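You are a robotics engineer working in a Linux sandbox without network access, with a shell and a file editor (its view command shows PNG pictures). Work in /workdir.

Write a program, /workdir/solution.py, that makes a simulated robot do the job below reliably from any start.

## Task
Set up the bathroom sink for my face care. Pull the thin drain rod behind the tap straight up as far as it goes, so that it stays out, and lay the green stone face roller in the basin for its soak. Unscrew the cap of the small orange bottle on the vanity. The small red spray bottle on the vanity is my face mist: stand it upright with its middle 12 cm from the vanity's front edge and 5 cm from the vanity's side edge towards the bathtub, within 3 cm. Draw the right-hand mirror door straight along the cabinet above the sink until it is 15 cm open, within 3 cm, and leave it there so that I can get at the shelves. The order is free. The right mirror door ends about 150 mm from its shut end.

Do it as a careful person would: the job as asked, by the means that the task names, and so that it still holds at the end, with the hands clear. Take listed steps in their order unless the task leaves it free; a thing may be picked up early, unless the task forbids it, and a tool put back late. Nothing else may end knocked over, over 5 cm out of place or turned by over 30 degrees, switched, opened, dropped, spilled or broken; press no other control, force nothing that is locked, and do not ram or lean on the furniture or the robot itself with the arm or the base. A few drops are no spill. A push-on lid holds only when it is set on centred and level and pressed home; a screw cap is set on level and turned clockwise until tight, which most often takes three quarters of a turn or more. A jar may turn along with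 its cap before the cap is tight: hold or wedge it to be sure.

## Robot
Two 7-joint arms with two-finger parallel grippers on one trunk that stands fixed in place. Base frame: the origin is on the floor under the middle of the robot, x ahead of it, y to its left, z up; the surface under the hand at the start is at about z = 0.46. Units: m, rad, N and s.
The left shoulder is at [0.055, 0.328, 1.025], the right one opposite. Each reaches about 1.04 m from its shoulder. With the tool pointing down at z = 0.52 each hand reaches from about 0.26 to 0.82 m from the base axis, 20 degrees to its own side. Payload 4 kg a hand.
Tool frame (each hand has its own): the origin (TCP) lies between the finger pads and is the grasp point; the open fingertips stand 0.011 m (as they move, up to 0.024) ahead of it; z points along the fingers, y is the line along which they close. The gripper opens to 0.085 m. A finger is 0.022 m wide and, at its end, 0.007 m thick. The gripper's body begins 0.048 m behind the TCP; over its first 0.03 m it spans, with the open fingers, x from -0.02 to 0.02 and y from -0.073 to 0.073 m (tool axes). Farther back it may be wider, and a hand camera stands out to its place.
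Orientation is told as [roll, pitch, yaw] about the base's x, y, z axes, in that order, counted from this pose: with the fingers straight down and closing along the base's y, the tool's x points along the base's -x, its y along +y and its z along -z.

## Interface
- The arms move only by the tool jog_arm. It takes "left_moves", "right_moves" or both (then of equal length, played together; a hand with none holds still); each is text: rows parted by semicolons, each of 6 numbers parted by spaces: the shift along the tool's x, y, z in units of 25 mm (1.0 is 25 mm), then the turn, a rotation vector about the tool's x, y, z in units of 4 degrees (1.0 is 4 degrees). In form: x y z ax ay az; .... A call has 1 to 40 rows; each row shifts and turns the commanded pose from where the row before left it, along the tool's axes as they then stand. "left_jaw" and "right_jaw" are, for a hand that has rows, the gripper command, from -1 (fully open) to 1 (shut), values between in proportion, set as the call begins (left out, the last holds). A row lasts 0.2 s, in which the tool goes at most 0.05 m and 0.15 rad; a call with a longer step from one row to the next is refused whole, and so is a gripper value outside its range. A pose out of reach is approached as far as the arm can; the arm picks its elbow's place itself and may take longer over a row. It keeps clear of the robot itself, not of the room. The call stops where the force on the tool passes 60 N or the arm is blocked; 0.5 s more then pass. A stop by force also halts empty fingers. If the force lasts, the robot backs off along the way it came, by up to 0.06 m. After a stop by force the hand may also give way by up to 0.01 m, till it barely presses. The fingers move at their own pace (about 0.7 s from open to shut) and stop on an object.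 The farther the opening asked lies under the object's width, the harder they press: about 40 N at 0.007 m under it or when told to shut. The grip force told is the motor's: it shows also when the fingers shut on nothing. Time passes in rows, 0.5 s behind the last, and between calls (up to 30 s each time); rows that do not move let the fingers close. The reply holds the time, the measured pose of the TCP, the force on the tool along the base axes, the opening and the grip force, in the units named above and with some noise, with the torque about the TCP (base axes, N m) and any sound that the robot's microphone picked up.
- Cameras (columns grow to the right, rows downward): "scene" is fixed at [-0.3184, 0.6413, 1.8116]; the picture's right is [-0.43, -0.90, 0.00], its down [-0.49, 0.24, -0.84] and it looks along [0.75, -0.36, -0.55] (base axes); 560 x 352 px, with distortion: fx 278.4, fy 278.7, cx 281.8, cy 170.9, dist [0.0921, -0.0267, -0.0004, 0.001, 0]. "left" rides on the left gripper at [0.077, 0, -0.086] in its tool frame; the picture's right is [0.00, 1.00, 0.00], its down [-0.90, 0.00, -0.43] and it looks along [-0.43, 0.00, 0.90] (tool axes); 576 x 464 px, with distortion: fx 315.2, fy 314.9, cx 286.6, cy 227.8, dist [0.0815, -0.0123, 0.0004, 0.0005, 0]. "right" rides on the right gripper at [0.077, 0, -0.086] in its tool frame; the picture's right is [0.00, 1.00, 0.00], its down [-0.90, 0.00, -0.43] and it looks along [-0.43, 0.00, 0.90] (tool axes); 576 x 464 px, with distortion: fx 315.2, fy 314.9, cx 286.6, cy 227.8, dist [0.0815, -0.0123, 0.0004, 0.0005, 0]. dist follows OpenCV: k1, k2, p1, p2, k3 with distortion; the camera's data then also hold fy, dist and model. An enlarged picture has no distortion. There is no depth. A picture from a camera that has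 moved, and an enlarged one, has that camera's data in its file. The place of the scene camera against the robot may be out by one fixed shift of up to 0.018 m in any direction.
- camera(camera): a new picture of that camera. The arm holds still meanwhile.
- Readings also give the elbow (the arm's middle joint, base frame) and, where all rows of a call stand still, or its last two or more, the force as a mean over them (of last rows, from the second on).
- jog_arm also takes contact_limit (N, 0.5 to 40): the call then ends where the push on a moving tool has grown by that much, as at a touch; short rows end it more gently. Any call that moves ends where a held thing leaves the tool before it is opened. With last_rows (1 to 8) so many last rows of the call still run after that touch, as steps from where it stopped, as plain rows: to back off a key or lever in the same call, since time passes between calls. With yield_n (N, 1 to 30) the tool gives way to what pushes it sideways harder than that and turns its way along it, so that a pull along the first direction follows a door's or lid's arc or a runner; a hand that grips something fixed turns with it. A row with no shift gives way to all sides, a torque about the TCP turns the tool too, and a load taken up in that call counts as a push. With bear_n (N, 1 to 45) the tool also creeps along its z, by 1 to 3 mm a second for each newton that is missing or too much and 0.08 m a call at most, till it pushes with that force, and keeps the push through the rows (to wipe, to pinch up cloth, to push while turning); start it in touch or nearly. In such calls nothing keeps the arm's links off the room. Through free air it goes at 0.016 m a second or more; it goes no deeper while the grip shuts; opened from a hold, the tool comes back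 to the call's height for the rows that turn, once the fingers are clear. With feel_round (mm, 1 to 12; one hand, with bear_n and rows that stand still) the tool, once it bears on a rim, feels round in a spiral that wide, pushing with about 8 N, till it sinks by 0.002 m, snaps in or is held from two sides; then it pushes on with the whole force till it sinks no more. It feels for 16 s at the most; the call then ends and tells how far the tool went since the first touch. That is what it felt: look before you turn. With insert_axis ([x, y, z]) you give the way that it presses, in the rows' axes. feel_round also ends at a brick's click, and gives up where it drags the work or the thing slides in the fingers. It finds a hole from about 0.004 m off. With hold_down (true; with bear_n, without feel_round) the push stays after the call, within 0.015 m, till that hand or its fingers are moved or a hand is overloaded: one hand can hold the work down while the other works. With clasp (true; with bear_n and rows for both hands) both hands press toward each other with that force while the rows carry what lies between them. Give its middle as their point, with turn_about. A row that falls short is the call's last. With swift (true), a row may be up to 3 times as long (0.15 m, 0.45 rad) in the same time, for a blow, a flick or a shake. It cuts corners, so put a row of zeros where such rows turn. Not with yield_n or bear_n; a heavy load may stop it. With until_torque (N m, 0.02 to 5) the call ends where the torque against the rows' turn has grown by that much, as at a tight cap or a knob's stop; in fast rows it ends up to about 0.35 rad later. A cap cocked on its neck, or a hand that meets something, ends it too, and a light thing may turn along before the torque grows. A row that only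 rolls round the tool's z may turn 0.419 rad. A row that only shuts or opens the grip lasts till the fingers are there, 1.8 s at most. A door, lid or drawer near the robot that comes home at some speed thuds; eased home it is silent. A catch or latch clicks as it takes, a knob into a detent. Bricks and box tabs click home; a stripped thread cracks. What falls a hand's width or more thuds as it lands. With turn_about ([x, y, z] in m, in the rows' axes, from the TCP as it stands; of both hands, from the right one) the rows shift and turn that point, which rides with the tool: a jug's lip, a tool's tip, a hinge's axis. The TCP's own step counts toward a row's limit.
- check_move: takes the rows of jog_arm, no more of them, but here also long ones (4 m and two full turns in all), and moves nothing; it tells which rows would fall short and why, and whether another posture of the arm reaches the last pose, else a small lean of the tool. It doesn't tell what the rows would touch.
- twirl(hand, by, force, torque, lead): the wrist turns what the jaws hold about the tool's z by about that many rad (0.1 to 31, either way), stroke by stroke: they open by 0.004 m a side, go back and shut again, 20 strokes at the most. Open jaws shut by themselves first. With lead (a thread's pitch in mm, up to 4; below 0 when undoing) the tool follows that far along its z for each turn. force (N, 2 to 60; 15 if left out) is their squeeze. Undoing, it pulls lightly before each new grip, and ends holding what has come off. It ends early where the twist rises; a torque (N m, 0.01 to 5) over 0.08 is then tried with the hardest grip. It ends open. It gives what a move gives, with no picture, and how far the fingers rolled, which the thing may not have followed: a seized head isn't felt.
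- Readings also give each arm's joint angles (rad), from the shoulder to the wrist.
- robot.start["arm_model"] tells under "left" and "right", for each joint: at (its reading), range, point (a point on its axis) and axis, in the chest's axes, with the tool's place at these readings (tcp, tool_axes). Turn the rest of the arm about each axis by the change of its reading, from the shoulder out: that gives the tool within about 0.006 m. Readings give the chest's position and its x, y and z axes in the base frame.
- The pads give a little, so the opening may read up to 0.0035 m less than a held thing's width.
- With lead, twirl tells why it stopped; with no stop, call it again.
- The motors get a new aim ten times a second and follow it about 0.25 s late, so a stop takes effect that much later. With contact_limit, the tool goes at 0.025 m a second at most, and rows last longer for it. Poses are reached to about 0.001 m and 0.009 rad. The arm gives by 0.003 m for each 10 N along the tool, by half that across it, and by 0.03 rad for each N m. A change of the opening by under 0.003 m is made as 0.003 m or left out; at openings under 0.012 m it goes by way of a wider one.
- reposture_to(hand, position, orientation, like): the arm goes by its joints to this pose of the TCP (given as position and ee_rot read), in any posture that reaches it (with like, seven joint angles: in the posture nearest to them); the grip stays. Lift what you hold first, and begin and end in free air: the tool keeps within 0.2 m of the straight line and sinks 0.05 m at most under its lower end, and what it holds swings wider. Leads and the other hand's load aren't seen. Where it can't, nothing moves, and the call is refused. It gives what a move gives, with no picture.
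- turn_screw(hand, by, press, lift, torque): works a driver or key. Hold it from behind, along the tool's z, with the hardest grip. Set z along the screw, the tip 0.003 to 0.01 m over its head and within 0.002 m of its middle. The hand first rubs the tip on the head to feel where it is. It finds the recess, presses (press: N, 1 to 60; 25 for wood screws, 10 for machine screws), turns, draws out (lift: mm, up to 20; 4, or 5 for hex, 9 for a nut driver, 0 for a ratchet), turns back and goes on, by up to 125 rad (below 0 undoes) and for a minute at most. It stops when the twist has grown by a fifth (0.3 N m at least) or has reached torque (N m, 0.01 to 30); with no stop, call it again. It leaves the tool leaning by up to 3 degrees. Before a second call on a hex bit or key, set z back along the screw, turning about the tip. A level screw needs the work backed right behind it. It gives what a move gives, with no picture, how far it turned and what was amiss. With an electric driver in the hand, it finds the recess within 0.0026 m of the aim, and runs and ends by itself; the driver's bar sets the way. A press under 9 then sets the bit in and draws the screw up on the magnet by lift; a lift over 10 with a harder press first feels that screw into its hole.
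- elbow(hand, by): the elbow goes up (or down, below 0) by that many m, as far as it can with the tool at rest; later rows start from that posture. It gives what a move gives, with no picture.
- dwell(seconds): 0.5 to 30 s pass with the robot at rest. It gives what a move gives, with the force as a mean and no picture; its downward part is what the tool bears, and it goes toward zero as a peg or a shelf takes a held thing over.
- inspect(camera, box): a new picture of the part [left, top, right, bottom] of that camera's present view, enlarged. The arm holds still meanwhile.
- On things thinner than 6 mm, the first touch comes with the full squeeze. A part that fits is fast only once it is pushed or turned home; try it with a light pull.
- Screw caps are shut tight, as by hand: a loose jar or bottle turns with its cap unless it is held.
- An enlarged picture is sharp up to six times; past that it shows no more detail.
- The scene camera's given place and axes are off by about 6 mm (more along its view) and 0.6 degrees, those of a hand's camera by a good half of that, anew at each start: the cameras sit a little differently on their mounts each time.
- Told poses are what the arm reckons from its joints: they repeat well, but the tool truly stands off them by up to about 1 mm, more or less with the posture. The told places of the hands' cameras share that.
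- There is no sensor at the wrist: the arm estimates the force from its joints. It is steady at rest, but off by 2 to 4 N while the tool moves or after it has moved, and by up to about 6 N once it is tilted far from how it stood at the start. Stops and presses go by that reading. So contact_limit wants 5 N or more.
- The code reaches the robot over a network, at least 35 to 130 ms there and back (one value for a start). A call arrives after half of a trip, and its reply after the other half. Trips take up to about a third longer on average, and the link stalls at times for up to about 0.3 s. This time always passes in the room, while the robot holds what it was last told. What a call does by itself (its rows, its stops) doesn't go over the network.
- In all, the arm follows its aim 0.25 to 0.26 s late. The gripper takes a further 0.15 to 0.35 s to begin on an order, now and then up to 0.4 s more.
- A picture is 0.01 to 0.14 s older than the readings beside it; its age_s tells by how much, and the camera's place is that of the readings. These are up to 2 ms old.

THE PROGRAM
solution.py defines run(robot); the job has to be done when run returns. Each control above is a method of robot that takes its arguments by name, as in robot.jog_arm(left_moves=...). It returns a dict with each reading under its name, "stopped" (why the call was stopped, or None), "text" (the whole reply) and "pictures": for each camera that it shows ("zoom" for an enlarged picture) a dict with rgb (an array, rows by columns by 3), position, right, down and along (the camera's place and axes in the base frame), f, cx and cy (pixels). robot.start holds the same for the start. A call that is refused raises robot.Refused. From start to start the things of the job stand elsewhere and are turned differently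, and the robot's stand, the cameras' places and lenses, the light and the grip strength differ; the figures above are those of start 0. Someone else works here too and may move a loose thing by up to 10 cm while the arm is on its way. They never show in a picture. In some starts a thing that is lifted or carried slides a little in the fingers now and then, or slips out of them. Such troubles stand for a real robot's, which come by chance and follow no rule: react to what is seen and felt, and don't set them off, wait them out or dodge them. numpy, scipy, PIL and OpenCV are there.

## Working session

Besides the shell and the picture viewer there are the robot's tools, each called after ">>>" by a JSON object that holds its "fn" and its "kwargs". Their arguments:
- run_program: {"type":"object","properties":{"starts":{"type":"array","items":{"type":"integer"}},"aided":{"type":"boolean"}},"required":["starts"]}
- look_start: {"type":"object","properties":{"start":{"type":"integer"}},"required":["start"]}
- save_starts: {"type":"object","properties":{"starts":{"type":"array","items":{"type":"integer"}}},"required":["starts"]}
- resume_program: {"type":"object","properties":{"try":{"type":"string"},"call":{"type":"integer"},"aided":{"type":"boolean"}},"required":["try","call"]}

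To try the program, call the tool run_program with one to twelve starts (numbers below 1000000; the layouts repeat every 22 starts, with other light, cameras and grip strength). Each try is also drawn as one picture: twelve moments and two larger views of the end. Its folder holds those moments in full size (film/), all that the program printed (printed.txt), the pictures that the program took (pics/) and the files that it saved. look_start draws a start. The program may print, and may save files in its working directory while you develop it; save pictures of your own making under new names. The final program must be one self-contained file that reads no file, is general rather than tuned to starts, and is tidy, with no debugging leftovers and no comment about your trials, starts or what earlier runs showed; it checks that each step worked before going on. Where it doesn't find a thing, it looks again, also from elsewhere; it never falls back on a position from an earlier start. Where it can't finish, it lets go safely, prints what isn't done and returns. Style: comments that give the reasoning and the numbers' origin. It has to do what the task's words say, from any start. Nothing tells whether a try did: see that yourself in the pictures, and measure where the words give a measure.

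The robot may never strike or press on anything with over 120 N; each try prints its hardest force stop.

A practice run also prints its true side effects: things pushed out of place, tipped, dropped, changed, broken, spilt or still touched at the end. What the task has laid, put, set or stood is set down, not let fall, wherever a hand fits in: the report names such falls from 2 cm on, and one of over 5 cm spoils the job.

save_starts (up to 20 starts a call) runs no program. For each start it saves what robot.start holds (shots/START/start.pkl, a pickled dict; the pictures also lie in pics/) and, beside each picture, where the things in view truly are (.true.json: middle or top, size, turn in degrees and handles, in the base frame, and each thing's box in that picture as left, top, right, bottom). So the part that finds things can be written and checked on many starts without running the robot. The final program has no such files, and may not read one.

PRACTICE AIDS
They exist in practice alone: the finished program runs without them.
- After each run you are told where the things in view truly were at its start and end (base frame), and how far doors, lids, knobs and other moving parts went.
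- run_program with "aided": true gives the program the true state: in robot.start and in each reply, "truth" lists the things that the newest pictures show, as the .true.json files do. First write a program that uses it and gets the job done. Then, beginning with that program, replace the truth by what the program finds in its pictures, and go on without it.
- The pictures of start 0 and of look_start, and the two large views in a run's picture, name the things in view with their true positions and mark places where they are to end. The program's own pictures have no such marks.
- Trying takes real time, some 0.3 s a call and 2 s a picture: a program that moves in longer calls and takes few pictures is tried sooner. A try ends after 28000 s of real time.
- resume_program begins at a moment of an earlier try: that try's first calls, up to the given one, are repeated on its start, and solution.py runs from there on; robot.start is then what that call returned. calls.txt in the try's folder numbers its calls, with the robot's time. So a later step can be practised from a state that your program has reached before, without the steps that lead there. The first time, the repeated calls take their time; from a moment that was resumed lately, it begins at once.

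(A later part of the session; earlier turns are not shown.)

>>> {"fn": "run_program", "kwargs": {"starts": [111,114,119,120,121,122,123,124,125,128,130,131]}}

```text
start 111: the program ran to its end; ended at 513 s after 350 calls; force stops 0; side effects: none; picture: runs/047_start111/film.png
truly, at the start (base frame, m): pop-up drain rod middle [0.849, 0.489, 0.879], slid to -0.0 (shut 0.0, open 0.02); jade face roller middle [0.738, 0.083, 0.838], turned 135.0 degrees; bathroom sink top [0.716, 0.337, 0.706], turned 45.0 degrees; right mirror door middle [0.875, 0.407, 1.505], slid to 0.0 (shut 0.0, open 0.27); travel shower gel middle [0.866, 0.117, 0.869], turned 96.0 degrees; face mist bottle middle [0.552, 0.573, 0.87], turned -25.0 degrees; vanity far corner top [0.435, 0.442, 0.829], turned 45.0 degrees; hand soap pump middle [0.627, 0.561, 0.997], slid to -0.0 (shut 0.0, open 0.014); face mist spray button middle [0.552, 0.573, 0.919], slid to -0.0 (shut 0.0, open 0.005); body lotion pump middle [0.623, 0.646, 1.047], slid to -0.0 (shut 0.0, open 0.014); hand soap bottle middle [0.626, 0.57, 0.899], turned 5.0 degrees
truly, at the end (base frame, m): pop-up drain rod middle [0.849, 0.489, 0.899], slid to 0.02 (shut 0.0, open 0.02); jade face roller middle [0.703, 0.328, 0.718], turned 135.0 degrees; bathroom sink top [0.716, 0.337, 0.706], turned 45.0 degrees; right mirror door middle [0.77, 0.512, 1.505], slid to 0.1482 (shut 0.0, open 0.27); travel shower gel middle [0.866, 0.117, 0.869], turned 96.0 degrees; face mist bottle middle [0.442, 0.446, 0.87], turned 5.0 degrees; vanity far corner top [0.435, 0.442, 0.829], turned 45.0 degrees; hand soap pump middle [0.627, 0.561, 0.997], slid to -0.0 (shut 0.0, open 0.014); travel sun lotion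 middle [0.894, 0.463, 1.365], turned -37.0 degrees; travel shampoo middle [0.926, 0.427, 1.365], turned -54.0 degrees; travel sun lotion cap middle [0.894, 0.463, 1.403], turned -37.0 degrees; travel shampoo cap middle [0.926, 0.427, 1.403], turned -54.0 degrees; face mist spray button middle [0.442, 0.446, 0.919], slid to -0.0 (shut 0.0, open 0.005); beard wash pump middle [0.96, 0.36, 0.997], slid to -0.0 (shut 0.0, open 0.014); body lotion pump middle [0.623, 0.646, 1.047], slid to -0.0 (shut 0.0, open 0.014); hair dryer plug middle [1.025, 0.382, 1.156], turned -45.0 degrees
truly, parts that move: pop-up drain rod slides from 0 (shut) to 20 (open) mm: -0 at the start, -0 to 20 on the way, 20 at the end; right mirror door slides from 0 (shut) to 270 (open) mm: 0 at the start, 0 to 148.2 on the way, 148.2 at the end; hand soap pump slides from 0 (shut) to 14 (open) mm: -0 at the start, -0 to -0 on the way, -0 at the end; face mist spray button slides from 0 (shut) to 5 (open) mm: -0 at the start, -0 to -0 on the way, -0 at the end; body lotion pump slides from 0 (shut) to 14 (open) mm: -0 at the start, -0 to -0 on the way, -0 at the end; beard wash pump slides from 0 (shut) to 14 (open) mm: -0 at the start, -0 to -0 on the way, -0 at the end; water spray trigger turns from 0 (shut) to 22 (open) degrees: -0 at the start, -0 to -0 on the way, -0 at the end; cold sink handle turns from 0 (shut) to 70 (open) degrees: 0 at the start, 0 to 0 on the way, 0 at the end
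Trouble with the orange bottle: the gel isn't found twice in the same place.
Trouble with the orange bottle: the gel isn't found twice in the same place.
Trouble with the orange bottle: the gel isn't found twice in the same place.
Trouble with the orange bottle: the gel doesn't show standing or lying on the vanity as it should.
Not done: the orange bottle.

start 114: the program ran to its end; ended at 358 s after 232 calls; force stops 0; side effects: none; picture: runs/047_start114/film.png
truly, at the start (base frame, m): jade face roller middle [0.295, -0.525, 0.838], turned 45.0 degrees; bathroom sink top [0.549, -0.504, 0.706], turned -45.0 degrees; right mirror door middle [0.619, -0.663, 1.505], slid to 0.0 (shut 0.0, open 0.27); travel shower gel middle [0.304, -0.602, 0.869], turned -145.0 degrees; face mist bottle middle [0.786, -0.34, 0.87], turned -115.0 degrees; vanity far corner top [0.654, -0.223, 0.829], turned -45.0 degrees; travel shower gel cap middle [0.304, -0.602, 0.907], turned -145.0 degrees; coil hair tie middle [0.26, -0.889, 0.974], turned 35.0 degrees; perfume bottle middle [0.301, -0.916, 1.247], turned -135.0 degrees; hair dryer cord middle [0.29, -0.896, 0.927]; curling iron switch middle [0.323, -0.807, 0.866], slid to 0.0 (shut 0.0, open 0.012); glass ring dish middle [0.311, -0.94, 0.985], turned -45.0 degrees; water spray trigger middle [0.466, -0.769, 0.96], turned to -0.0 degrees (shut 0.0, open 22.0); mousse can middle [0.16, -1.01, 1.3], turned -146.0 degrees; curling iron middle [0.367, -0.85, 0.843], turned -45.0 degrees; curling iron clamp middle [0.4, -0.884, 0.861], turned to -0.0 degrees (shut 0.0, open 20.0)
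truly, at the end (base frame, m): pop-up drain rod middle [0.701, -0.637, 0.899], slid to 0.02 (shut 0.0, open 0.02); jade face roller middle [0.537, -0.493, 0.718], turned -134.0 degrees; bathroom sink top [0.549, -0.504, 0.706], turned -45.0 degrees; right mirror door middle [0.725, -0.558, 1.505], slid to 0.1489 (shut 0.0, open 0.27); travel shower gel middle [0.304, -0.603, 0.869], turned -148.0 degrees; face mist bottle middle [0.661, -0.228, 0.87], turned -116.0 degrees; vanity far corner top [0.654, -0.223, 0.829], turned -45.0 degrees; beard wash pump middle [0.572, -0.748, 0.997], slid to -0.0 (shut 0.0, open 0.014); hand soap pump middle [0.773, -0.415, 0.997], slid to -0.0 (shut 0.0, open 0.014); hair dryer plug middle [0.594, -0.813, 1.156], turned -135.0 degrees; water spray trigger middle [0.466, -0.769, 0.96], turned to -0.0 degrees (shut 0.0, open 22.0); curling iron plug middle [0.596, -0.815, 1.07], turned -135.0 degrees; cold sink handle middle [0.634, -0.657, 0.888], turned to 0.0 degrees (shut 0.0, open 70.0); hot sink handle middle [0.721, -0.571, 0.888], turned to 0.0 degrees (shut 0.0, open 70.0); face mist spray button middle [0.661, -0.228, 0.919], slid to -0.0 (shut 0.0, open 0.005); body lotion pump middle [0.859, -0.411, 1.047], slid to -0.0 (shut 0.0, open 0.014)
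truly, parts that move: right mirror door slides from 0 (shut) to 270 (open) mm: 0 at the start, 0 to 148.9 on the way, 148.9 at the end; curling iron switch slides from 0 (shut) to 12 (open) mm: 0 at the start, 0 to 0 on the way, 0 at the end; water spray trigger turns from 0 (shut) to 22 (open) degrees: -0 at the start, -0 to -0 on the way, -0 at the end; curling iron clamp turns from 0 (shut) to 20 (open) degrees: -0 at the start, -0 to -0 on the way, -0 at the end; cold sink handle turns from 0 (shut) to 70 (open) degrees: 0 at the start, 0 to 0 on the way, 0 at the end; hand soap pump slides from 0 (shut) to 14 (open) mm: -0 at the start, -0 to -0 on the way, -0 at the end; pop-up drain rod slides from 0 (shut) to 20 (open) mm: -0 at the start, -0 to 20 on the way, 20 at the end; body lotion pump slides from 0 (shut) to 14 (open) mm: -0 at the start, -0 to -0 on the way, -0 at the end
All is done.

start 119: the program ran to its end; ended at 750 s after 453 calls; force stops 0; side effects: none; picture: runs/047_start119/film.png
truly, at the start (base frame, m): pop-up drain rod middle [0.779, 0.559, 0.879], slid to -0.0 (shut 0.0, open 0.02); jade face roller middle [0.667, 0.153, 0.838], turned 135.0 degrees; bathroom sink top [0.646, 0.408, 0.706], turned 45.0 degrees; right mirror door middle [0.805, 0.478, 1.505], slid to 0.0 (shut 0.0, open 0.27); travel shower gel middle [0.791, 0.172, 0.869], turned 67.0 degrees; face mist bottle middle [0.482, 0.644, 0.87], turned -25.0 degrees; vanity far corner top [0.364, 0.513, 0.829], turned 45.0 degrees; hand soap pump middle [0.557, 0.631, 0.997], slid to -0.0 (shut 0.0, open 0.014); face mist spray button middle [0.482, 0.644, 0.919], slid to -0.0 (shut 0.0, open 0.005); hand soap bottle middle [0.556, 0.641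, 0.899], turned 5.0 degrees; body lotion pump middle [0.553, 0.717, 1.047], slid to -0.0 (shut 0.0, open 0.014)
truly, at the end (base frame, m): pop-up drain rod middle [0.779, 0.559, 0.899], slid to 0.02 (shut 0.0, open 0.02); jade face roller middle [0.634, 0.396, 0.718], turned 135.0 degrees; bathroom sink top [0.646, 0.408, 0.706], turned 45.0 degrees; right mirror door middle [0.697, 0.585, 1.505], slid to 0.1517 (shut 0.0, open 0.27); travel shower gel middle [0.64, 0.136, 0.869], turned 66.0 degrees; face mist bottle middle [0.369, 0.521, 0.87], turned 35.0 degrees; vanity far corner top [0.364, 0.513, 0.829], turned 45.0 degrees; travel sun lotion middle [0.823, 0.534, 1.365], turned -37.0 degrees; travel shampoo middle [0.855, 0.498, 1.365], turned -54.0 degrees; hand soap pump middle [0.557, 0.631, 0.997], slid to -0.0 (shut 0.0, open 0.014); travel sun lotion cap middle [0.823, 0.534, 1.403], turned -37.0 degrees; travel shampoo cap middle [0.855, 0.498, 1.403], turned -54.0 degrees; beard wash pump middle [0.889, 0.43, 0.997], slid to -0.0 (shut 0.0, open 0.014); hair dryer plug middle [0.954, 0.452, 1.156], turned -45.0 degrees; travel shower gel cap middle [0.602, 0.175, 0.837], turned 98.0 degrees; face mist spray button middle [0.369, 0.521, 0.919], slid to -0.0 (shut 0.0, open 0.005)
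truly, parts that move: pop-up drain rod slides from 0 (shut) to 20 (open) mm: -0 at the start, -0 to 20 on the way, 20 at the end; right mirror door slides from 0 (shut) to 270 (open) mm: 0 at the start, 0 to 151.7 on the way, 151.7 at the end; hand soap pump slides from 0 (shut) to 14 (open) mm: -0 at the start, -0 to -0 on the way, -0 at the end; face mist spray button slides from 0 (shut) to 5 (open) mm: -0 at the start, -0 to -0 on the way, -0 at the end; body lotion pump slides from 0 (shut) to 14 (open) mm: -0 at the start, -0 to -0 on the way, -0 at the end; beard wash pump slides from 0 (shut) to 14 (open) mm: -0 at the start, -0 to -0 on the way, -0 at the end; water spray trigger turns from 0 (shut) to 22 (open) degrees: -0 at the start, -0 to -0 on the way, -0 at the end; cold sink handle turns from 0 (shut) to 70 (open) degrees: 0 at the start, 0 to 0 on the way, 0 at the end
Trouble with the orange bottle: the cap still shows on the bottle.
Trouble with the orange bottle: the gel isn't found twice in the same place.
Trouble with the orange bottle: the gel doesn't show standing or lying on the vanity as it should.
Trouble with the orange bottle: the gel doesn't show standing or lying on the vanity as it should.
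Not done: the orange bottle.

start 120: the program ran to its end; ended at 435 s after 287 calls; force stops 0; side effects: none; picture: runs/047_start120/film.png
truly, at the start (base frame, m): pop-up drain rod middle [0.849, 0.489, 0.879], slid to -0.0 (shut 0.0, open 0.02); jade face roller middle [0.738, 0.083, 0.838], turned 135.0 degrees; bathroom sink top [0.716, 0.337, 0.706], turned 45.0 degrees; right mirror door middle [0.875, 0.407, 1.505], slid to 0.0 (shut 0.0, open 0.27); travel shower gel middle [0.9, 0.114, 0.869], turned 18.0 degrees; face mist bottle middle [0.552, 0.573, 0.87], turned -25.0 degrees; vanity far corner top [0.435, 0.442, 0.829], turned 45.0 degrees; hand soap pump middle [0.627, 0.561, 0.997], slid to -0.0 (shut 0.0, open 0.014); face mist spray button middle [0.552, 0.573, 0.919], slid to -0.0 (shut 0.0, open 0.005); body lotion pump middle [0.623, 0.646, 1.047], slid to -0.0 (shut 0.0, open 0.014); hand soap bottle middle [0.626, 0.57, 0.899], turned 5.0 degrees
truly, at the end (base frame, m): pop-up drain rod middle [0.849, 0.489, 0.899], slid to 0.02 (shut 0.0, open 0.02); jade face roller middle [0.704, 0.326, 0.718], turned 135.0 degrees; bathroom sink top [0.716, 0.337, 0.706], turned 45.0 degrees; right mirror door middle [0.771, 0.511, 1.505], slid to 0.1475 (shut 0.0, open 0.27); travel shower gel middle [0.901, 0.114, 0.869], turned 20.0 degrees; face mist bottle middle [0.442, 0.446, 0.87], turned 34.0 degrees; vanity far corner top [0.435, 0.442, 0.829], turned 45.0 degrees; hand soap pump middle [0.627, 0.561, 0.997], slid to -0.0 (shut 0.0, open 0.014); travel sun lotion middle [0.894, 0.463, 1.365], turned -37.0 degrees; travel shampoo middle [0.926, 0.427, 1.365], turned -54.0 degrees; travel sun lotion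 cap middle [0.894, 0.463, 1.403], turned -37.0 degrees; travel shampoo cap middle [0.926, 0.427, 1.403], turned -54.0 degrees; beard wash pump middle [0.96, 0.36, 0.997], slid to -0.0 (shut 0.0, open 0.014); travel shower gel cap middle [0.642, 0.152, 0.837], turned 38.0 degrees; hair dryer plug middle [1.025, 0.382, 1.156], turned -45.0 degrees; hot sink handle middle [0.783, 0.509, 0.888], turned to 0.0 degrees (shut 0.0, open 70.0)
truly, parts that move: pop-up drain rod slides from 0 (shut) to 20 (open) mm: -0 at the start, -0 to 20 on the way, 20 at the end; right mirror door slides from 0 (shut) to 270 (open) mm: 0 at the start, 0 to 147.5 on the way, 147.5 at the end; hand soap pump slides from 0 (shut) to 14 (open) mm: -0 at the start, -0 to -0 on the way, -0 at the end; face mist spray button slides from 0 (shut) to 5 (open) mm: -0 at the start, -0 to -0 on the way, -0 at the end; body lotion pump slides from 0 (shut) to 14 (open) mm: -0 at the start, -0 to -0 on the way, -0 at the end; beard wash pump slides from 0 (shut) to 14 (open) mm: -0 at the start, -0 to -0 on the way, -0 at the end; cold sink handle turns from 0 (shut) to 70 (open) degrees: 0 at the start, 0 to 0 on the way, 0 at the end; water spray trigger turns from 0 (shut) to 22 (open) degrees: -0 at the start, -0 to -0 on the way, -0 at the end
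All is done.

start 121: the program ran to its end; ended at 474 s after 318 calls; force stops 0; side effects: none; picture: runs/047_start121/film.png
truly, at the start (base frame, m): pop-up drain rod middle [0.846, 0.445, 0.879], slid to -0.0 (shut 0.0, open 0.02); jade face roller middle [0.48, 0.237, 0.838], turned 90.0 degrees; bathroom sink top [0.645, 0.432, 0.706], turned 0.0 degrees; right mirror door middle [0.807, 0.369, 1.505], slid to 0.0 (shut 0.0, open 0.27); travel shower gel middle [0.613, 0.14, 0.869], turned 175.0 degrees; face mist bottle middle [0.696, 0.715, 0.87], turned -70.0 degrees; vanity far corner top [0.52, 0.705, 0.829], turned 0.0 degrees; air freshener can middle [0.726, -0.268, 1.305], turned -89.0 degrees; hand sanitizer bottle middle [0.749, -0.352, 1.283], turned -80.0 degrees; mousse can middle [0.727, -0.201, 1.3], turned -101.0 degrees; body lotion bottle middle [0.747, -0.441, 1.293], turned -80.0 degrees; hair dryer middle [0.738, -0.386, 1.005], turned -90.0 degrees; foot balm tube middle [0.724, -0.539, 1.282], turned -77.0 degrees
truly, at the end (base frame, m): pop-up drain rod middle [0.846, 0.445, 0.899], slid to 0.02 (shut 0.0, open 0.02); jade face roller middle [0.627, 0.433, 0.718], turned 89.0 degrees; bathroom sink top [0.645, 0.432, 0.706], turned 0.0 degrees; right mirror door middle [0.807, 0.519, 1.505], slid to 0.1498 (shut 0.0, open 0.27); travel shower gel middle [0.611, 0.13, 0.869], turned 174.0 degrees; face mist bottle middle [0.527, 0.705, 0.87], turned -70.0 degrees; vanity far corner top [0.52, 0.705, 0.829], turned 0.0 degrees; hand soap pump middle [0.74, 0.653, 0.997], slid to -0.0 (shut 0.0, open 0.014); beard wash pump middle [0.833, 0.275, 0.997], slid to -0.0 (shut 0.0, open 0.014); hair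 dryer plug middle [0.895, 0.245, 1.156], turned -90.0 degrees; water spray trigger middle [0.773, 0.185, 0.96], turned to -0.0 degrees (shut 0.0, open 22.0); travel shower gel cap middle [0.508, 0.253, 0.837], turned -136.0 degrees; air freshener can middle [0.726, -0.268, 1.305], turned -89.0 degrees; curling iron plug middle [0.898, 0.245, 1.07], turned -90.0 degrees; face mist spray button middle [0.527, 0.705, 0.919], slid to -0.0 (shut 0.0, open 0.005); cold sink handle middle [0.813, 0.384, 0.888], turned to 0.0 degrees (shut 0.0, open 70.0)
truly, parts that move: pop-up drain rod slides from 0 (shut) to 20 (open) mm: -0 at the start, -0 to 20 on the way, 20 at the end; right mirror door slides from 0 (shut) to 270 (open) mm: 0 at the start, 0 to 149.8 on the way, 149.8 at the end; water spray trigger turns from 0 (shut) to 22 (open) degrees: -0 at the start, -0 to -0 on the way, -0 at the end; beard wash pump slides from 0 (shut) to 14 (open) mm: -0 at the start, -0 to -0 on the way, -0 at the end; cold sink handle turns from 0 (shut) to 70 (open) degrees: 0 at the start, 0 to 0 on the way, 0 at the end; left mirror door slides from 0 (shut) to 270 (open) mm: 0 at the start, 0 to 0 on the way, 0 at the end; hand soap pump slides from 0 (shut) to 14 (open) mm: -0 at the start, -0 to -0 on the way, -0 at the end; body lotion pump slides from 0 (shut) to 14 (open) mm: -0 at the start, -0 to -0 on the way, -0 at the end
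All is done.

start 122: the program ran to its end; ended at 1174 s after 664 calls; force stops 0; side effects: none; picture: runs/047_start122/film.png
truly, at the start (base frame, m): pop-up drain rod middle [0.849, 0.489, 0.879], slid to -0.0 (shut 0.0, open 0.02); jade face roller middle [0.731, 0.078, 0.838], turned 166.0 degrees; bathroom sink top [0.716, 0.337, 0.706], turned 45.0 degrees; right mirror door middle [0.875, 0.407, 1.505], slid to 0.0 (shut 0.0, open 0.27); travel shower gel middle [0.857, 0.11, 0.869], turned -25.0 degrees; face mist bottle middle [0.552, 0.573, 0.87], turned -25.0 degrees; vanity far corner top [0.435, 0.442, 0.829], turned 45.0 degrees; hand soap pump middle [0.627, 0.561, 0.997], slid to -0.0 (shut 0.0, open 0.014); face mist spray button middle [0.552, 0.573, 0.919], slid to -0.0 (shut 0.0, open 0.005); hand soap bottle middle [0.626, 0.57, 0.899], turned 5.0 degrees
truly, at the end (base frame, m): pop-up drain rod middle [0.849, 0.489, 0.899], slid to 0.02 (shut 0.0, open 0.02); jade face roller middle [0.705, 0.324, 0.718], turned 135.0 degrees; bathroom sink top [0.716, 0.337, 0.706], turned 45.0 degrees; right mirror door middle [0.771, 0.511, 1.505], slid to 0.1475 (shut 0.0, open 0.27); travel shower gel middle [0.669, 0.105, 0.869], turned -23.0 degrees; face mist bottle middle [0.442, 0.45, 0.87], turned 3.0 degrees; vanity far corner top [0.435, 0.442, 0.829], turned 45.0 degrees; hand soap pump middle [0.627, 0.561, 0.997], slid to -0.0 (shut 0.0, open 0.014); travel shampoo middle [0.926, 0.427, 1.365], turned -54.0 degrees; travel shampoo cap middle [0.926, 0.427, 1.403], turned -54.0 degrees; face mist spray button middle [0.442, 0.45, 0.919], slid to -0.0 (shut 0.0, open 0.005); beard wash pump middle [0.96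, 0.36, 0.997], slid to -0.0 (shut 0.0, open 0.014); travel shower gel cap middle [0.555, 0.218, 0.837], turned -20.0 degrees; hair dryer plug middle [1.025, 0.382, 1.156], turned -45.0 degrees; hot sink handle middle [0.783, 0.509, 0.888], turned to 0.0 degrees (shut 0.0, open 70.0); cold sink handle middle [0.869, 0.422, 0.888], turned to 0.0 degrees (shut 0.0, open 70.0)
truly, parts that move: pop-up drain rod slides from 0 (shut) to 20 (open) mm: -0 at the start, -0 to 20 on the way, 20 at the end; right mirror door slides from 0 (shut) to 270 (open) mm: 0 at the start, 0 to 147.5 on the way, 147.5 at the end; hand soap pump slides from 0 (shut) to 14 (open) mm: -0 at the start, -0 to -0 on the way, -0 at the end; face mist spray button slides from 0 (shut) to 5 (open) mm: -0 at the start, -0 to -0 on the way, -0 at the end; beard wash pump slides from 0 (shut) to 14 (open) mm: -0 at the start, -0 to -0 on the way, -0 at the end; cold sink handle turns from 0 (shut) to 70 (open) degrees: 0 at the start, 0 to 0 on the way, 0 at the end; water spray trigger turns from 0 (shut) to 22 (open) degrees: -0 at the start, -0 to -0 on the way, -0 at the end; hot sink handle turns from 0 (shut) to 70 (open) degrees: 0 at the start, 0 to 0 on the way, 0 at the end
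Trouble with the face mist: the mist isn't found twice in the same place.
Trouble with the orange bottle: the cap still shows on the bottle.
Trouble with the orange bottle: the gel isn't found twice in the same place.
Trouble with the orange bottle: the gel isn't found twice in the same place.
Trouble with the orange bottle: the gel isn't found twice in the same place.
Not done: the orange bottle.

start 123: the program ran to its end; ended at 470 s after 285 calls; force stops 0; side effects: none; picture: runs/047_start123/film.png
truly, at the start (base frame, m): pop-up drain rod middle [0.796, 0.445, 0.879], slid to -0.0 (shut 0.0, open 0.02); jade face roller middle [0.43, 0.237, 0.838], turned 90.0 degrees; bathroom sink top [0.595, 0.432, 0.706], turned 0.0 degrees; right mirror door middle [0.757, 0.369, 1.505], slid to 0.0 (shut 0.0, open 0.27); travel shower gel middle [0.374, 0.134, 0.869], turned -162.0 degrees; face mist bottle middle [0.646, 0.715, 0.87], turned -70.0 degrees; vanity far corner top [0.47, 0.705, 0.829], turned 0.0 degrees; travel shower gel cap middle [0.374, 0.134, 0.907], turned -162.0 degrees; air freshener can middle [0.676, -0.268, 1.305], turned -89.0 degrees; mousse can middle [0.677, -0.201, 1.3], turned -101.0 degrees; hair dryer middle [0.688, -0.386, 1.005], turned -90.0 degrees; water spray trigger middle [0.723, 0.185, 0.96], turned to -0.0 degrees (shut 0.0, open 22.0); body lotion pump middle [0.69, -0.443, 1.398], slid to -0.0 (shut 0.0, open 0.014); air freshener can middle [0.746, -0.205, 1.305], turned -98.0 degrees; new bulb middle [0.74, -0.55, 1.027], turned 0.0 degrees; beard wash pump middle [0.783, 0.275, 0.997], slid to -0.0 (shut 0.0, open 0.014)
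truly, at the end (base frame, m): pop-up drain rod middle [0.796, 0.445, 0.899], slid to 0.02 (shut 0.0, open 0.02); jade face roller middle [0.578, 0.433, 0.718], turned 90.0 degrees; bathroom sink top [0.595, 0.432, 0.706], turned 0.0 degrees; right mirror door middle [0.757, 0.515, 1.505], slid to 0.146 (shut 0.0, open 0.27); travel shower gel middle [0.374, 0.134, 0.869], turned -161.0 degrees; face mist bottle middle [0.477, 0.703, 0.87], turned -70.0 degrees; vanity far corner top [0.47, 0.705, 0.829], turned 0.0 degrees; beard wash pump middle [0.783, 0.275, 0.997], slid to -0.0 (shut 0.0, open 0.014); hair dryer plug middle [0.845, 0.245, 1.156], turned -90.0 degrees; hand soap pump middle [0.69, 0.653, 0.997], slid to -0.0 (shut 0.0, open 0.014); hair dryer middle [0.688, -0.386, 1.005], turned -90.0 degrees; curling iron plug middle [0.848, 0.245, 1.07], turned -90.0 degrees; cold sink handle middle [0.763, 0.384, 0.888], turned to 0.0 degrees (shut 0.0, open 70.0); hot sink handle middle [0.763, 0.506, 0.888], turned to 0.0 degrees (shut 0.0, open 70.0); cherry nail polish middle [0.805, 0.29, 1.477], turned -102.0 degrees; body lotion pump middle [0.748, 0.716, 1.047], slid to -0.0 (shut 0.0, open 0.014)
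truly, parts that move: pop-up drain rod slides from 0 (shut) to 20 (open) mm: -0 at the start, -0 to 20 on the way, 20 at the end; right mirror door slides from 0 (shut) to 270 (open) mm: 0 at the start, 0 to 146 on the way, 146 at the end; water spray trigger turns from 0 (shut) to 22 (open) degrees: -0 at the start, -0 to -0 on the way, -0 at the end; body lotion pump slides from 0 (shut) to 14 (open) mm: -0 at the start, -0 to -0 on the way, -0 at the end; beard wash pump slides from 0 (shut) to 14 (open) mm: -0 at the start, -0 to -0 on the way, -0 at the end; hand soap pump slides from 0 (shut) to 14 (open) mm: -0 at the start, -0 to -0 on the way, -0 at the end; hot sink handle turns from 0 (shut) to 70 (open) degrees: 0 at the start, 0 to 0 on the way, 0 at the end; cold sink handle turns from 0 (shut) to 70 (open) degrees: 0 at the start, 0 to 0 on the way, 0 at the end
Trouble with the orange bottle: the orange bottle doesn't show standing on the vanity.
Trouble with the orange bottle: the orange bottle doesn't show standing on the vanity.
Trouble with the orange bottle: the orange bottle doesn't show standing on the vanity.
Trouble with the orange bottle: the orange bottle doesn't show standing on the vanity.
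Not done: the orange bottle.

start 124: the program ran to its end; ended at 451 s after 278 calls; force stops 0; side effects: none; picture: runs/047_start124/film.png
truly, at the start (base frame, m): jade face roller middle [0.145, -0.641, 0.838], turned 4.0 degrees; bathroom sink top [0.408, -0.646, 0.706], turned -45.0 degrees; right mirror door middle [0.478, -0.805, 1.505], slid to 0.0 (shut 0.0, open 0.27); travel shower gel middle [0.199, -0.796, 0.869], turned -31.0 degrees; face mist bottle middle [0.644, -0.482, 0.87], turned -115.0 degrees; vanity far corner top [0.513, -0.364, 0.829], turned -45.0 degrees; hand soap pump middle [0.631, -0.557, 0.997], slid to -0.0 (shut 0.0, open 0.014); face mist spray button middle [0.644, -0.482, 0.919], slid to -0.0 (shut 0.0, open 0.005); hand soap bottle middle [0.641, -0.556, 0.899], turned -85.0 degrees
truly, at the end (base frame, m): pop-up drain rod middle [0.559, -0.779, 0.899], slid to 0.02 (shut 0.0, open 0.02); jade face roller middle [0.395, -0.634, 0.718], turned 45.0 degrees; bathroom sink top [0.408, -0.646, 0.706], turned -45.0 degrees; right mirror door middle [0.58, -0.703, 1.505], slid to 0.1442 (shut 0.0, open 0.27); travel shower gel middle [0.197, -0.799, 0.869], turned -34.0 degrees; face mist bottle middle [0.516, -0.372, 0.87], turned -116.0 degrees; vanity far corner top [0.513, -0.364, 0.829], turned -45.0 degrees; travel shampoo middle [0.498, -0.855, 1.365], turned -144.0 degrees; beard wash pump middle [0.43, -0.889, 0.997], slid to -0.0 (shut 0.0, open 0.014); travel shampoo cap middle [0.498, -0.855, 1.403], turned -144.0 degrees; hair dryer plug middle [0.452, -0.954, 1.156], turned -135.0 degrees; hand soap pump middle [0.631, -0.557, 0.997], slid to -0.0 (shut 0.0, open 0.014);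 water spray trigger middle [0.324, -0.911, 0.96], turned to -0.0 degrees (shut 0.0, open 22.0); curling iron plug middle [0.454, -0.956, 1.07], turned -135.0 degrees; cold sink handle middle [0.493, -0.799, 0.888], turned to 0.0 degrees (shut 0.0, open 70.0); moss nail polish middle [0.487, -0.864, 1.477], turned -122.0 degrees
truly, parts that move: right mirror door slides from 0 (shut) to 270 (open) mm: 0 at the start, 0 to 144.2 on the way, 144.2 at the end; hand soap pump slides from 0 (shut) to 14 (open) mm: -0 at the start, -0 to -0 on the way, -0 at the end; face mist spray button slides from 0 (shut) to 5 (open) mm: -0 at the start, -0 to -0 on the way, -0 at the end; beard wash pump slides from 0 (shut) to 14 (open) mm: -0 at the start, -0 to -0 on the way, -0 at the end; water spray trigger turns from 0 (shut) to 22 (open) degrees: -0 at the start, -0 to -0 on the way, -0 at the end; cold sink handle turns from 0 (shut) to 70 (open) degrees: 0 at the start, 0 to 0 on the way, 0 at the end; hot sink handle turns from 0 (shut) to 70 (open) degrees: 0 at the start, 0 to 0 on the way, 0 at the end; perfume spray button slides from 0 (shut) to 5 (open) mm: -0 at the start, -0 to -0 on the way, -0 at the end
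All is done.

start 125: the program ran to its end; ended at 1027 s after 599 calls; force stops 0; side effects: none; picture: runs/047_start125/film.png
truly, at the start (base frame, m): pop-up drain rod middle [0.779, 0.559, 0.879], slid to -0.0 (shut 0.0, open 0.02); jade face roller middle [0.619, 0.157, 0.838], turned -9.0 degrees; bathroom sink top [0.646, 0.408, 0.706], turned 45.0 degrees; right mirror door middle [0.805, 0.478, 1.505], slid to 0.0 (shut 0.0, open 0.27); travel shower gel middle [0.797, 0.152, 0.869], turned 70.0 degrees; face mist bottle middle [0.482, 0.644, 0.87], turned -25.0 degrees; vanity far corner top [0.364, 0.513, 0.829], turned 45.0 degrees; hand soap pump middle [0.557, 0.631, 0.997], slid to -0.0 (shut 0.0, open 0.014); face mist spray button middle [0.482, 0.644, 0.919], slid to -0.0 (shut 0.0, open 0.005); hand soap bottle middle [0.556, 0.641, 0.899], turned 5.0 degrees; body lotion pump middle [0.553, 0.717, 1.047], slid to -0.0 (shut 0.0, open 0.014)
truly, at the end (base frame, m): pop-up drain rod middle [0.779, 0.559, 0.899], slid to 0.02 (shut 0.0, open 0.02); jade face roller middle [0.636, 0.392, 0.718], turned -45.0 degrees; bathroom sink top [0.646, 0.408, 0.706], turned 45.0 degrees; right mirror door middle [0.7, 0.582, 1.505], slid to 0.1474 (shut 0.0, open 0.27); travel shower gel middle [0.641, 0.132, 0.869], turned 70.0 degrees; face mist bottle middle [0.37, 0.517, 0.87], turned 35.0 degrees; vanity far corner top [0.364, 0.513, 0.829], turned 45.0 degrees; hand soap pump middle [0.557, 0.631, 0.997], slid to -0.0 (shut 0.0, open 0.014); travel sun lotion middle [0.823, 0.534, 1.365], turned -37.0 degrees; travel shampoo middle [0.855, 0.498, 1.365], turned -54.0 degrees; travel sun lotion cap middle [0.823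, 0.534, 1.403], turned -37.0 degrees; travel shampoo cap middle [0.855, 0.498, 1.403], turned -54.0 degrees; beard wash pump middle [0.889, 0.43, 0.997], slid to -0.0 (shut 0.0, open 0.014); body lotion pump middle [0.553, 0.717, 1.047], slid to -0.0 (shut 0.0, open 0.014); hair dryer plug middle [0.954, 0.452, 1.156], turned -45.0 degrees; travel shower gel cap middle [0.602, 0.169, 0.837], turned 124.0 degrees
truly, parts that move: pop-up drain rod slides from 0 (shut) to 20 (open) mm: -0 at the start, -0 to 20 on the way, 20 at the end; right mirror door slides from 0 (shut) to 270 (open) mm: 0 at the start, 0 to 147.4 on the way, 147.4 at the end; hand soap pump slides from 0 (shut) to 14 (open) mm: -0 at the start, -0 to -0 on the way, -0 at the end; face mist spray button slides from 0 (shut) to 5 (open) mm: -0 at the start, -0 to -0 on the way, -0 at the end; body lotion pump slides from 0 (shut) to 14 (open) mm: -0 at the start, -0 to -0 on the way, -0 at the end; beard wash pump slides from 0 (shut) to 14 (open) mm: -0 at the start, -0 to -0 on the way, -0 at the end; water spray trigger turns from 0 (shut) to 22 (open) degrees: -0 at the start, -0 to -0 on the way, -0 at the end; cold sink handle turns from 0 (shut) to 70 (open) degrees: 0 at the start, 0 to 0 on the way, 0 at the end
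Trouble with the face roller: the left hand ended 196 mm off its aim (stopped in row 8 (left hand): the held thing left the tool; the commanded pose is now the measured one).
Trouble with the orange bottle: the cap still shows on the bottle.
Trouble with the orange bottle: the gel isn't found twice in the same place.
Trouble with the orange bottle: the gel isn't found twice in the same place.
Trouble with the orange bottle: the gel isn't found twice in the same place.
Not done: the orange bottle.

start 128: the program ran to its end; ended at 384 s after 235 calls; force stops 0; side effects: none; picture: runs/047_start128/film.png
truly, at the start (base frame, m): pop-up drain rod middle [0.708, 0.63, 0.879], slid to -0.0 (shut 0.0, open 0.02); jade face roller middle [0.529, 0.263, 0.838], turned 131.0 degrees; bathroom sink top [0.575, 0.479, 0.706], turned 45.0 degrees; right mirror door middle [0.734, 0.549, 1.505], slid to 0.0 (shut 0.0, open 0.27); travel shower gel middle [0.689, 0.241, 0.869], turned -122.0 degrees; face mist bottle middle [0.411, 0.715, 0.87], turned -25.0 degrees; vanity far corner top [0.293, 0.583, 0.829], turned 45.0 degrees; shower curtain middle [0.269, 0.918, 1.027], its own corners [[0.141, 0.832, 0.2], [0.402, 1.036, 0.193], [0.341, 1.069, 1.85], [0.17, 0.898, 1.85]], 4% lying open; face mist spray button middle [0.411, 0.715, 0.919], slid to -0.0 (shut 0.0, open 0.005); hand soap pump middle [0.486, 0.702, 0.997], slid to -0.0 (shut 0.0, open 0.014); body lotion pump middle [0.482, 0.788, 1.047], slid to -0.0 (shut 0.0, open 0.014); hand soap bottle middle [0.485, 0.711, 0.899], turned 5.0 degrees; body lotion bottle middle [0.486, 0.793, 0.924], turned -40.0 degrees
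truly, at the end (base frame, m): pop-up drain rod middle [0.708, 0.63, 0.899], slid to 0.02 (shut 0.0, open 0.02); jade face roller middle [0.564, 0.465, 0.718], turned 135.0 degrees; bathroom sink top [0.575, 0.479, 0.706], turned 45.0 degrees; right mirror door middle [0.628, 0.654, 1.505], slid to 0.1493 (shut 0.0, open 0.27); travel shower gel middle [0.689, 0.241, 0.869], turned -113.0 degrees; face mist bottle middle [0.301, 0.588, 0.87], turned -25.0 degrees; vanity far corner top [0.293, 0.583, 0.829], turned 45.0 degrees; travel sun lotion middle [0.753, 0.604, 1.365], turned -37.0 degrees; travel shampoo middle [0.784, 0.569, 1.365], turned -54.0 degrees; hand soap pump middle [0.486, 0.702, 0.997], slid to -0.0 (shut 0.0, open 0.014); travel sun lotion cap middle [0.753, 0.604, 1.403], turned -37.0 degrees; beard wash pump middle [0.819, 0.501, 0.997], slid to -0.0 (shut 0.0, open 0.014); travel shampoo cap middle [0.784, 0.569, 1.403], turned -54.0 degrees; hair dryer plug middle [0.884, 0.523, 1.156], turned -45.0 degrees; water spray trigger middle [0.84, 0.395, 0.96], turned to -0.0 degrees (shut 0.0, open 22.0); curling iron plug middle [0.886, 0.525, 1.07], turned -45.0 degrees
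truly, parts that move: pop-up drain rod slides from 0 (shut) to 20 (open) mm: -0 at the start, -0 to 20 on the way, 20 at the end; right mirror door slides from 0 (shut) to 270 (open) mm: 0 at the start, 0 to 149.3 on the way, 149.3 at the end; face mist spray button slides from 0 (shut) to 5 (open) mm: -0 at the start, -0 to -0 on the way, -0 at the end; hand soap pump slides from 0 (shut) to 14 (open) mm: -0 at the start, -0 to -0 on the way, -0 at the end; body lotion pump slides from 0 (shut) to 14 (open) mm: -0 at the start, -0 to -0 on the way, -0 at the end; left mirror door slides from 0 (shut) to 270 (open) mm: 0 at the start, 0 to 0 on the way, 0 at the end; water spray trigger turns from 0 (shut) to 22 (open) degrees: -0 at the start, -0 to -0 on the way, -0 at the end; beard wash pump slides from 0 (shut) to 14 (open) mm: -0 at the start, -0 to -0 on the way, -0 at the end
All is done.

start 130: the program ran to its end; ended at 441 s after 283 calls; force stops 0; side effects: none; picture: runs/047_start130/film.png
truly, at the start (base frame, m): pop-up drain rod middle [0.746, 0.495, 0.879], slid to -0.0 (shut 0.0, open 0.02); jade face roller middle [0.38, 0.326, 0.838], turned -93.0 degrees; bathroom sink top [0.545, 0.482, 0.706], turned 0.0 degrees; right mirror door middle [0.707, 0.419, 1.505], slid to 0.0 (shut 0.0, open 0.27); travel shower gel middle [0.467, 0.21, 0.869], turned -2.0 degrees; face mist bottle middle [0.596, 0.765, 0.87], turned -70.0 degrees; vanity far corner top [0.42, 0.755, 0.829], turned 0.0 degrees; travel shower gel cap middle [0.467, 0.21, 0.907], turned -2.0 degrees; hair dryer switch middle [0.627, -0.293, 1.021], slid to 0.0 (shut 0.0, open 0.018); hand sanitizer bottle middle [0.649, -0.302, 1.283], turned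 -80.0 degrees; body lotion bottle middle [0.647, -0.391, 1.293], turned -80.0 degrees; hair dryer middle [0.638, -0.336, 1.005], turned -90.0 degrees; foot balm tube middle [0.624, -0.489, 1.282], turned -77.0 degrees; air freshener can middle [0.626, -0.218, 1.305], turned -89.0 degrees; mousse can middle [0.627, -0.151, 1.3], turned -101.0 degrees; water spray trigger middle [0.673, 0.235, 0.96], turned to -0.0 degrees (shut 0.0, open 22.0)
truly, at the end (base frame, m): pop-up drain rod middle [0.746, 0.495, 0.899], slid to 0.02 (shut 0.0, open 0.02); jade face roller middle [0.529, 0.481, 0.718], turned -90.0 degrees; bathroom sink top [0.545, 0.482, 0.706], turned 0.0 degrees; right mirror door middle [0.707, 0.569, 1.505], slid to 0.1497 (shut 0.0, open 0.27); travel shower gel middle [0.467, 0.209, 0.869], turned -6.0 degrees; face mist bottle middle [0.429, 0.755, 0.87], turned -71.0 degrees; vanity far corner top [0.42, 0.755, 0.829], turned 0.0 degrees; hair dryer switch middle [0.627, -0.293, 1.021], slid to 0.0 (shut 0.0, open 0.018); hand sanitizer bottle middle [0.649, -0.302, 1.283], turned -80.0 degrees; body lotion bottle middle [0.647, -0.391, 1.293], turned -80.0 degrees; hair dryer middle [0.638, -0.336, 1.005], turned -90.0 degrees; foot balm tube middle [0.624, -0.489, 1.282], turned -77.0 degrees; air freshener can middle [0.626, -0.218, 1.305], turned -89.0 degrees; beard wash pump middle [0.733, 0.325, 0.997], slid to -0.0 (shut 0.0, open 0.014); mousse can middle [0.627, -0.151, 1.3], turned -101.0 degrees; hand soap pump middle [0.64, 0.703, 0.997], slid to -0.0 (shut 0.0, open 0.014)
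truly, parts that move: pop-up drain rod slides from 0 (shut) to 20 (open) mm: -0 at the start, -0 to 20 on the way, 20 at the end; right mirror door slides from 0 (shut) to 270 (open) mm: 0 at the start, 0 to 149.7 on the way, 149.7 at the end; hair dryer switch slides from 0 (shut) to 18 (open) mm: 0 at the start, 0 to 0 on the way, 0 at the end; water spray trigger turns from 0 (shut) to 22 (open) degrees: -0 at the start, -0 to -0 on the way, -0 at the end; beard wash pump slides from 0 (shut) to 14 (open) mm: -0 at the start, -0 to -0 on the way, -0 at the end; hand soap pump slides from 0 (shut) to 14 (open) mm: -0 at the start, -0 to -0 on the way, -0 at the end; hand sanitizer pump slides from 0 (shut) to 14 (open) mm: -0 at the start, -0 to -0 on the way, -0 at the end; body lotion pump slides from 0 (shut) to 14 (open) mm: -0 at the start, -0 to -0 on the way, -0 at the end
All is done.

start 131: the program ran to its end; ended at 401 s after 246 calls; force stops 0; side effects: none; picture: runs/047_start131/film.png
truly, at the start (base frame, m): pop-up drain rod middle [0.746, 0.445, 0.879], slid to -0.0 (shut 0.0, open 0.02); jade face roller middle [0.384, 0.266, 0.838], turned 82.0 degrees; bathroom sink top [0.545, 0.432, 0.706], turned 0.0 degrees; right mirror door middle [0.707, 0.369, 1.505], slid to 0.0 (shut 0.0, open 0.27); travel shower gel middle [0.429, 0.129, 0.869], turned 10.0 degrees; face mist bottle middle [0.596, 0.715, 0.87], turned -70.0 degrees; vanity far corner top [0.42, 0.705, 0.829], turned 0.0 degrees; hair dryer switch middle [0.627, -0.343, 1.021], slid to 0.0 (shut 0.0, open 0.018); travel shower gel cap middle [0.429, 0.129, 0.907], turned 10.0 degrees; hand sanitizer bottle middle [0.649, -0.352, 1.283], turned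 -80.0 degrees; air freshener can middle [0.626, -0.268, 1.305], turned -89.0 degrees; hair dryer middle [0.638, -0.386, 1.005], turned -90.0 degrees; body lotion bottle middle [0.647, -0.441, 1.293], turned -80.0 degrees; mousse can middle [0.627, -0.201, 1.3], turned -101.0 degrees; foot balm tube middle [0.624, -0.539, 1.282], turned -77.0 degrees; hand sanitizer pump middle [0.642, -0.354, 1.378], slid to -0.0 (shut 0.0, open 0.014)
truly, at the end (base frame, m): pop-up drain rod middle [0.746, 0.445, 0.899], slid to 0.02 (shut 0.0, open 0.02); jade face roller middle [0.528, 0.432, 0.718], turned 90.0 degrees; bathroom sink top [0.545, 0.432, 0.706], turned 0.0 degrees; right mirror door middle [0.707, 0.518, 1.505], slid to 0.1495 (shut 0.0, open 0.27); travel shower gel middle [0.429, 0.132, 0.869], turned 22.0 degrees; face mist bottle middle [0.426, 0.706, 0.87], turned -71.0 degrees; vanity far corner top [0.42, 0.705, 0.829], turned 0.0 degrees; hair dryer switch middle [0.627, -0.343, 1.021], slid to 0.0 (shut 0.0, open 0.018); hand sanitizer bottle middle [0.649, -0.352, 1.283], turned -80.0 degrees; air freshener can middle [0.626, -0.268, 1.305], turned -89.0 degrees; hair dryer middle [0.638, -0.386, 1.005], turned -90.0 degrees; travel shampoo middle [0.757, 0.348, 1.365], turned -99.0 degrees; body lotion bottle middle [0.647, -0.441, 1.293], turned -80.0 degrees; mousse can middle [0.627, -0.201, 1.3], turned -101.0 degrees; beard wash pump middle [0.733, 0.275, 0.997], slid to -0.0 (shut 0.0, open 0.014); foot balm tube middle [0.624, -0.539, 1.282], turned -77.0 degrees
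truly, parts that move: pop-up drain rod slides from 0 (shut) to 20 (open) mm: -0 at the start, -0 to 20 on the way, 20 at the end; right mirror door slides from 0 (shut) to 270 (open) mm: 0 at the start, 0 to 149.5 on the way, 149.5 at the end; hair dryer switch slides from 0 (shut) to 18 (open) mm: 0 at the start, 0 to 0 on the way, 0 at the end; hand sanitizer pump slides from 0 (shut) to 14 (open) mm: -0 at the start, -0 to -0 on the way, -0 at the end; water spray trigger turns from 0 (shut) to 22 (open) degrees: -0 at the start, -0 to -0 on the way, -0 at the end; beard wash pump slides from 0 (shut) to 14 (open) mm: -0 at the start, -0 to -0 on the way, -0 at the end; hand soap pump slides from 0 (shut) to 14 (open) mm: -0 at the start, -0 to -0 on the way, -0 at the end; body lotion pump slides from 0 (shut) to 14 (open) mm: -0 at the start, -0 to -0 on the way, -0 at the end
All is done.
```

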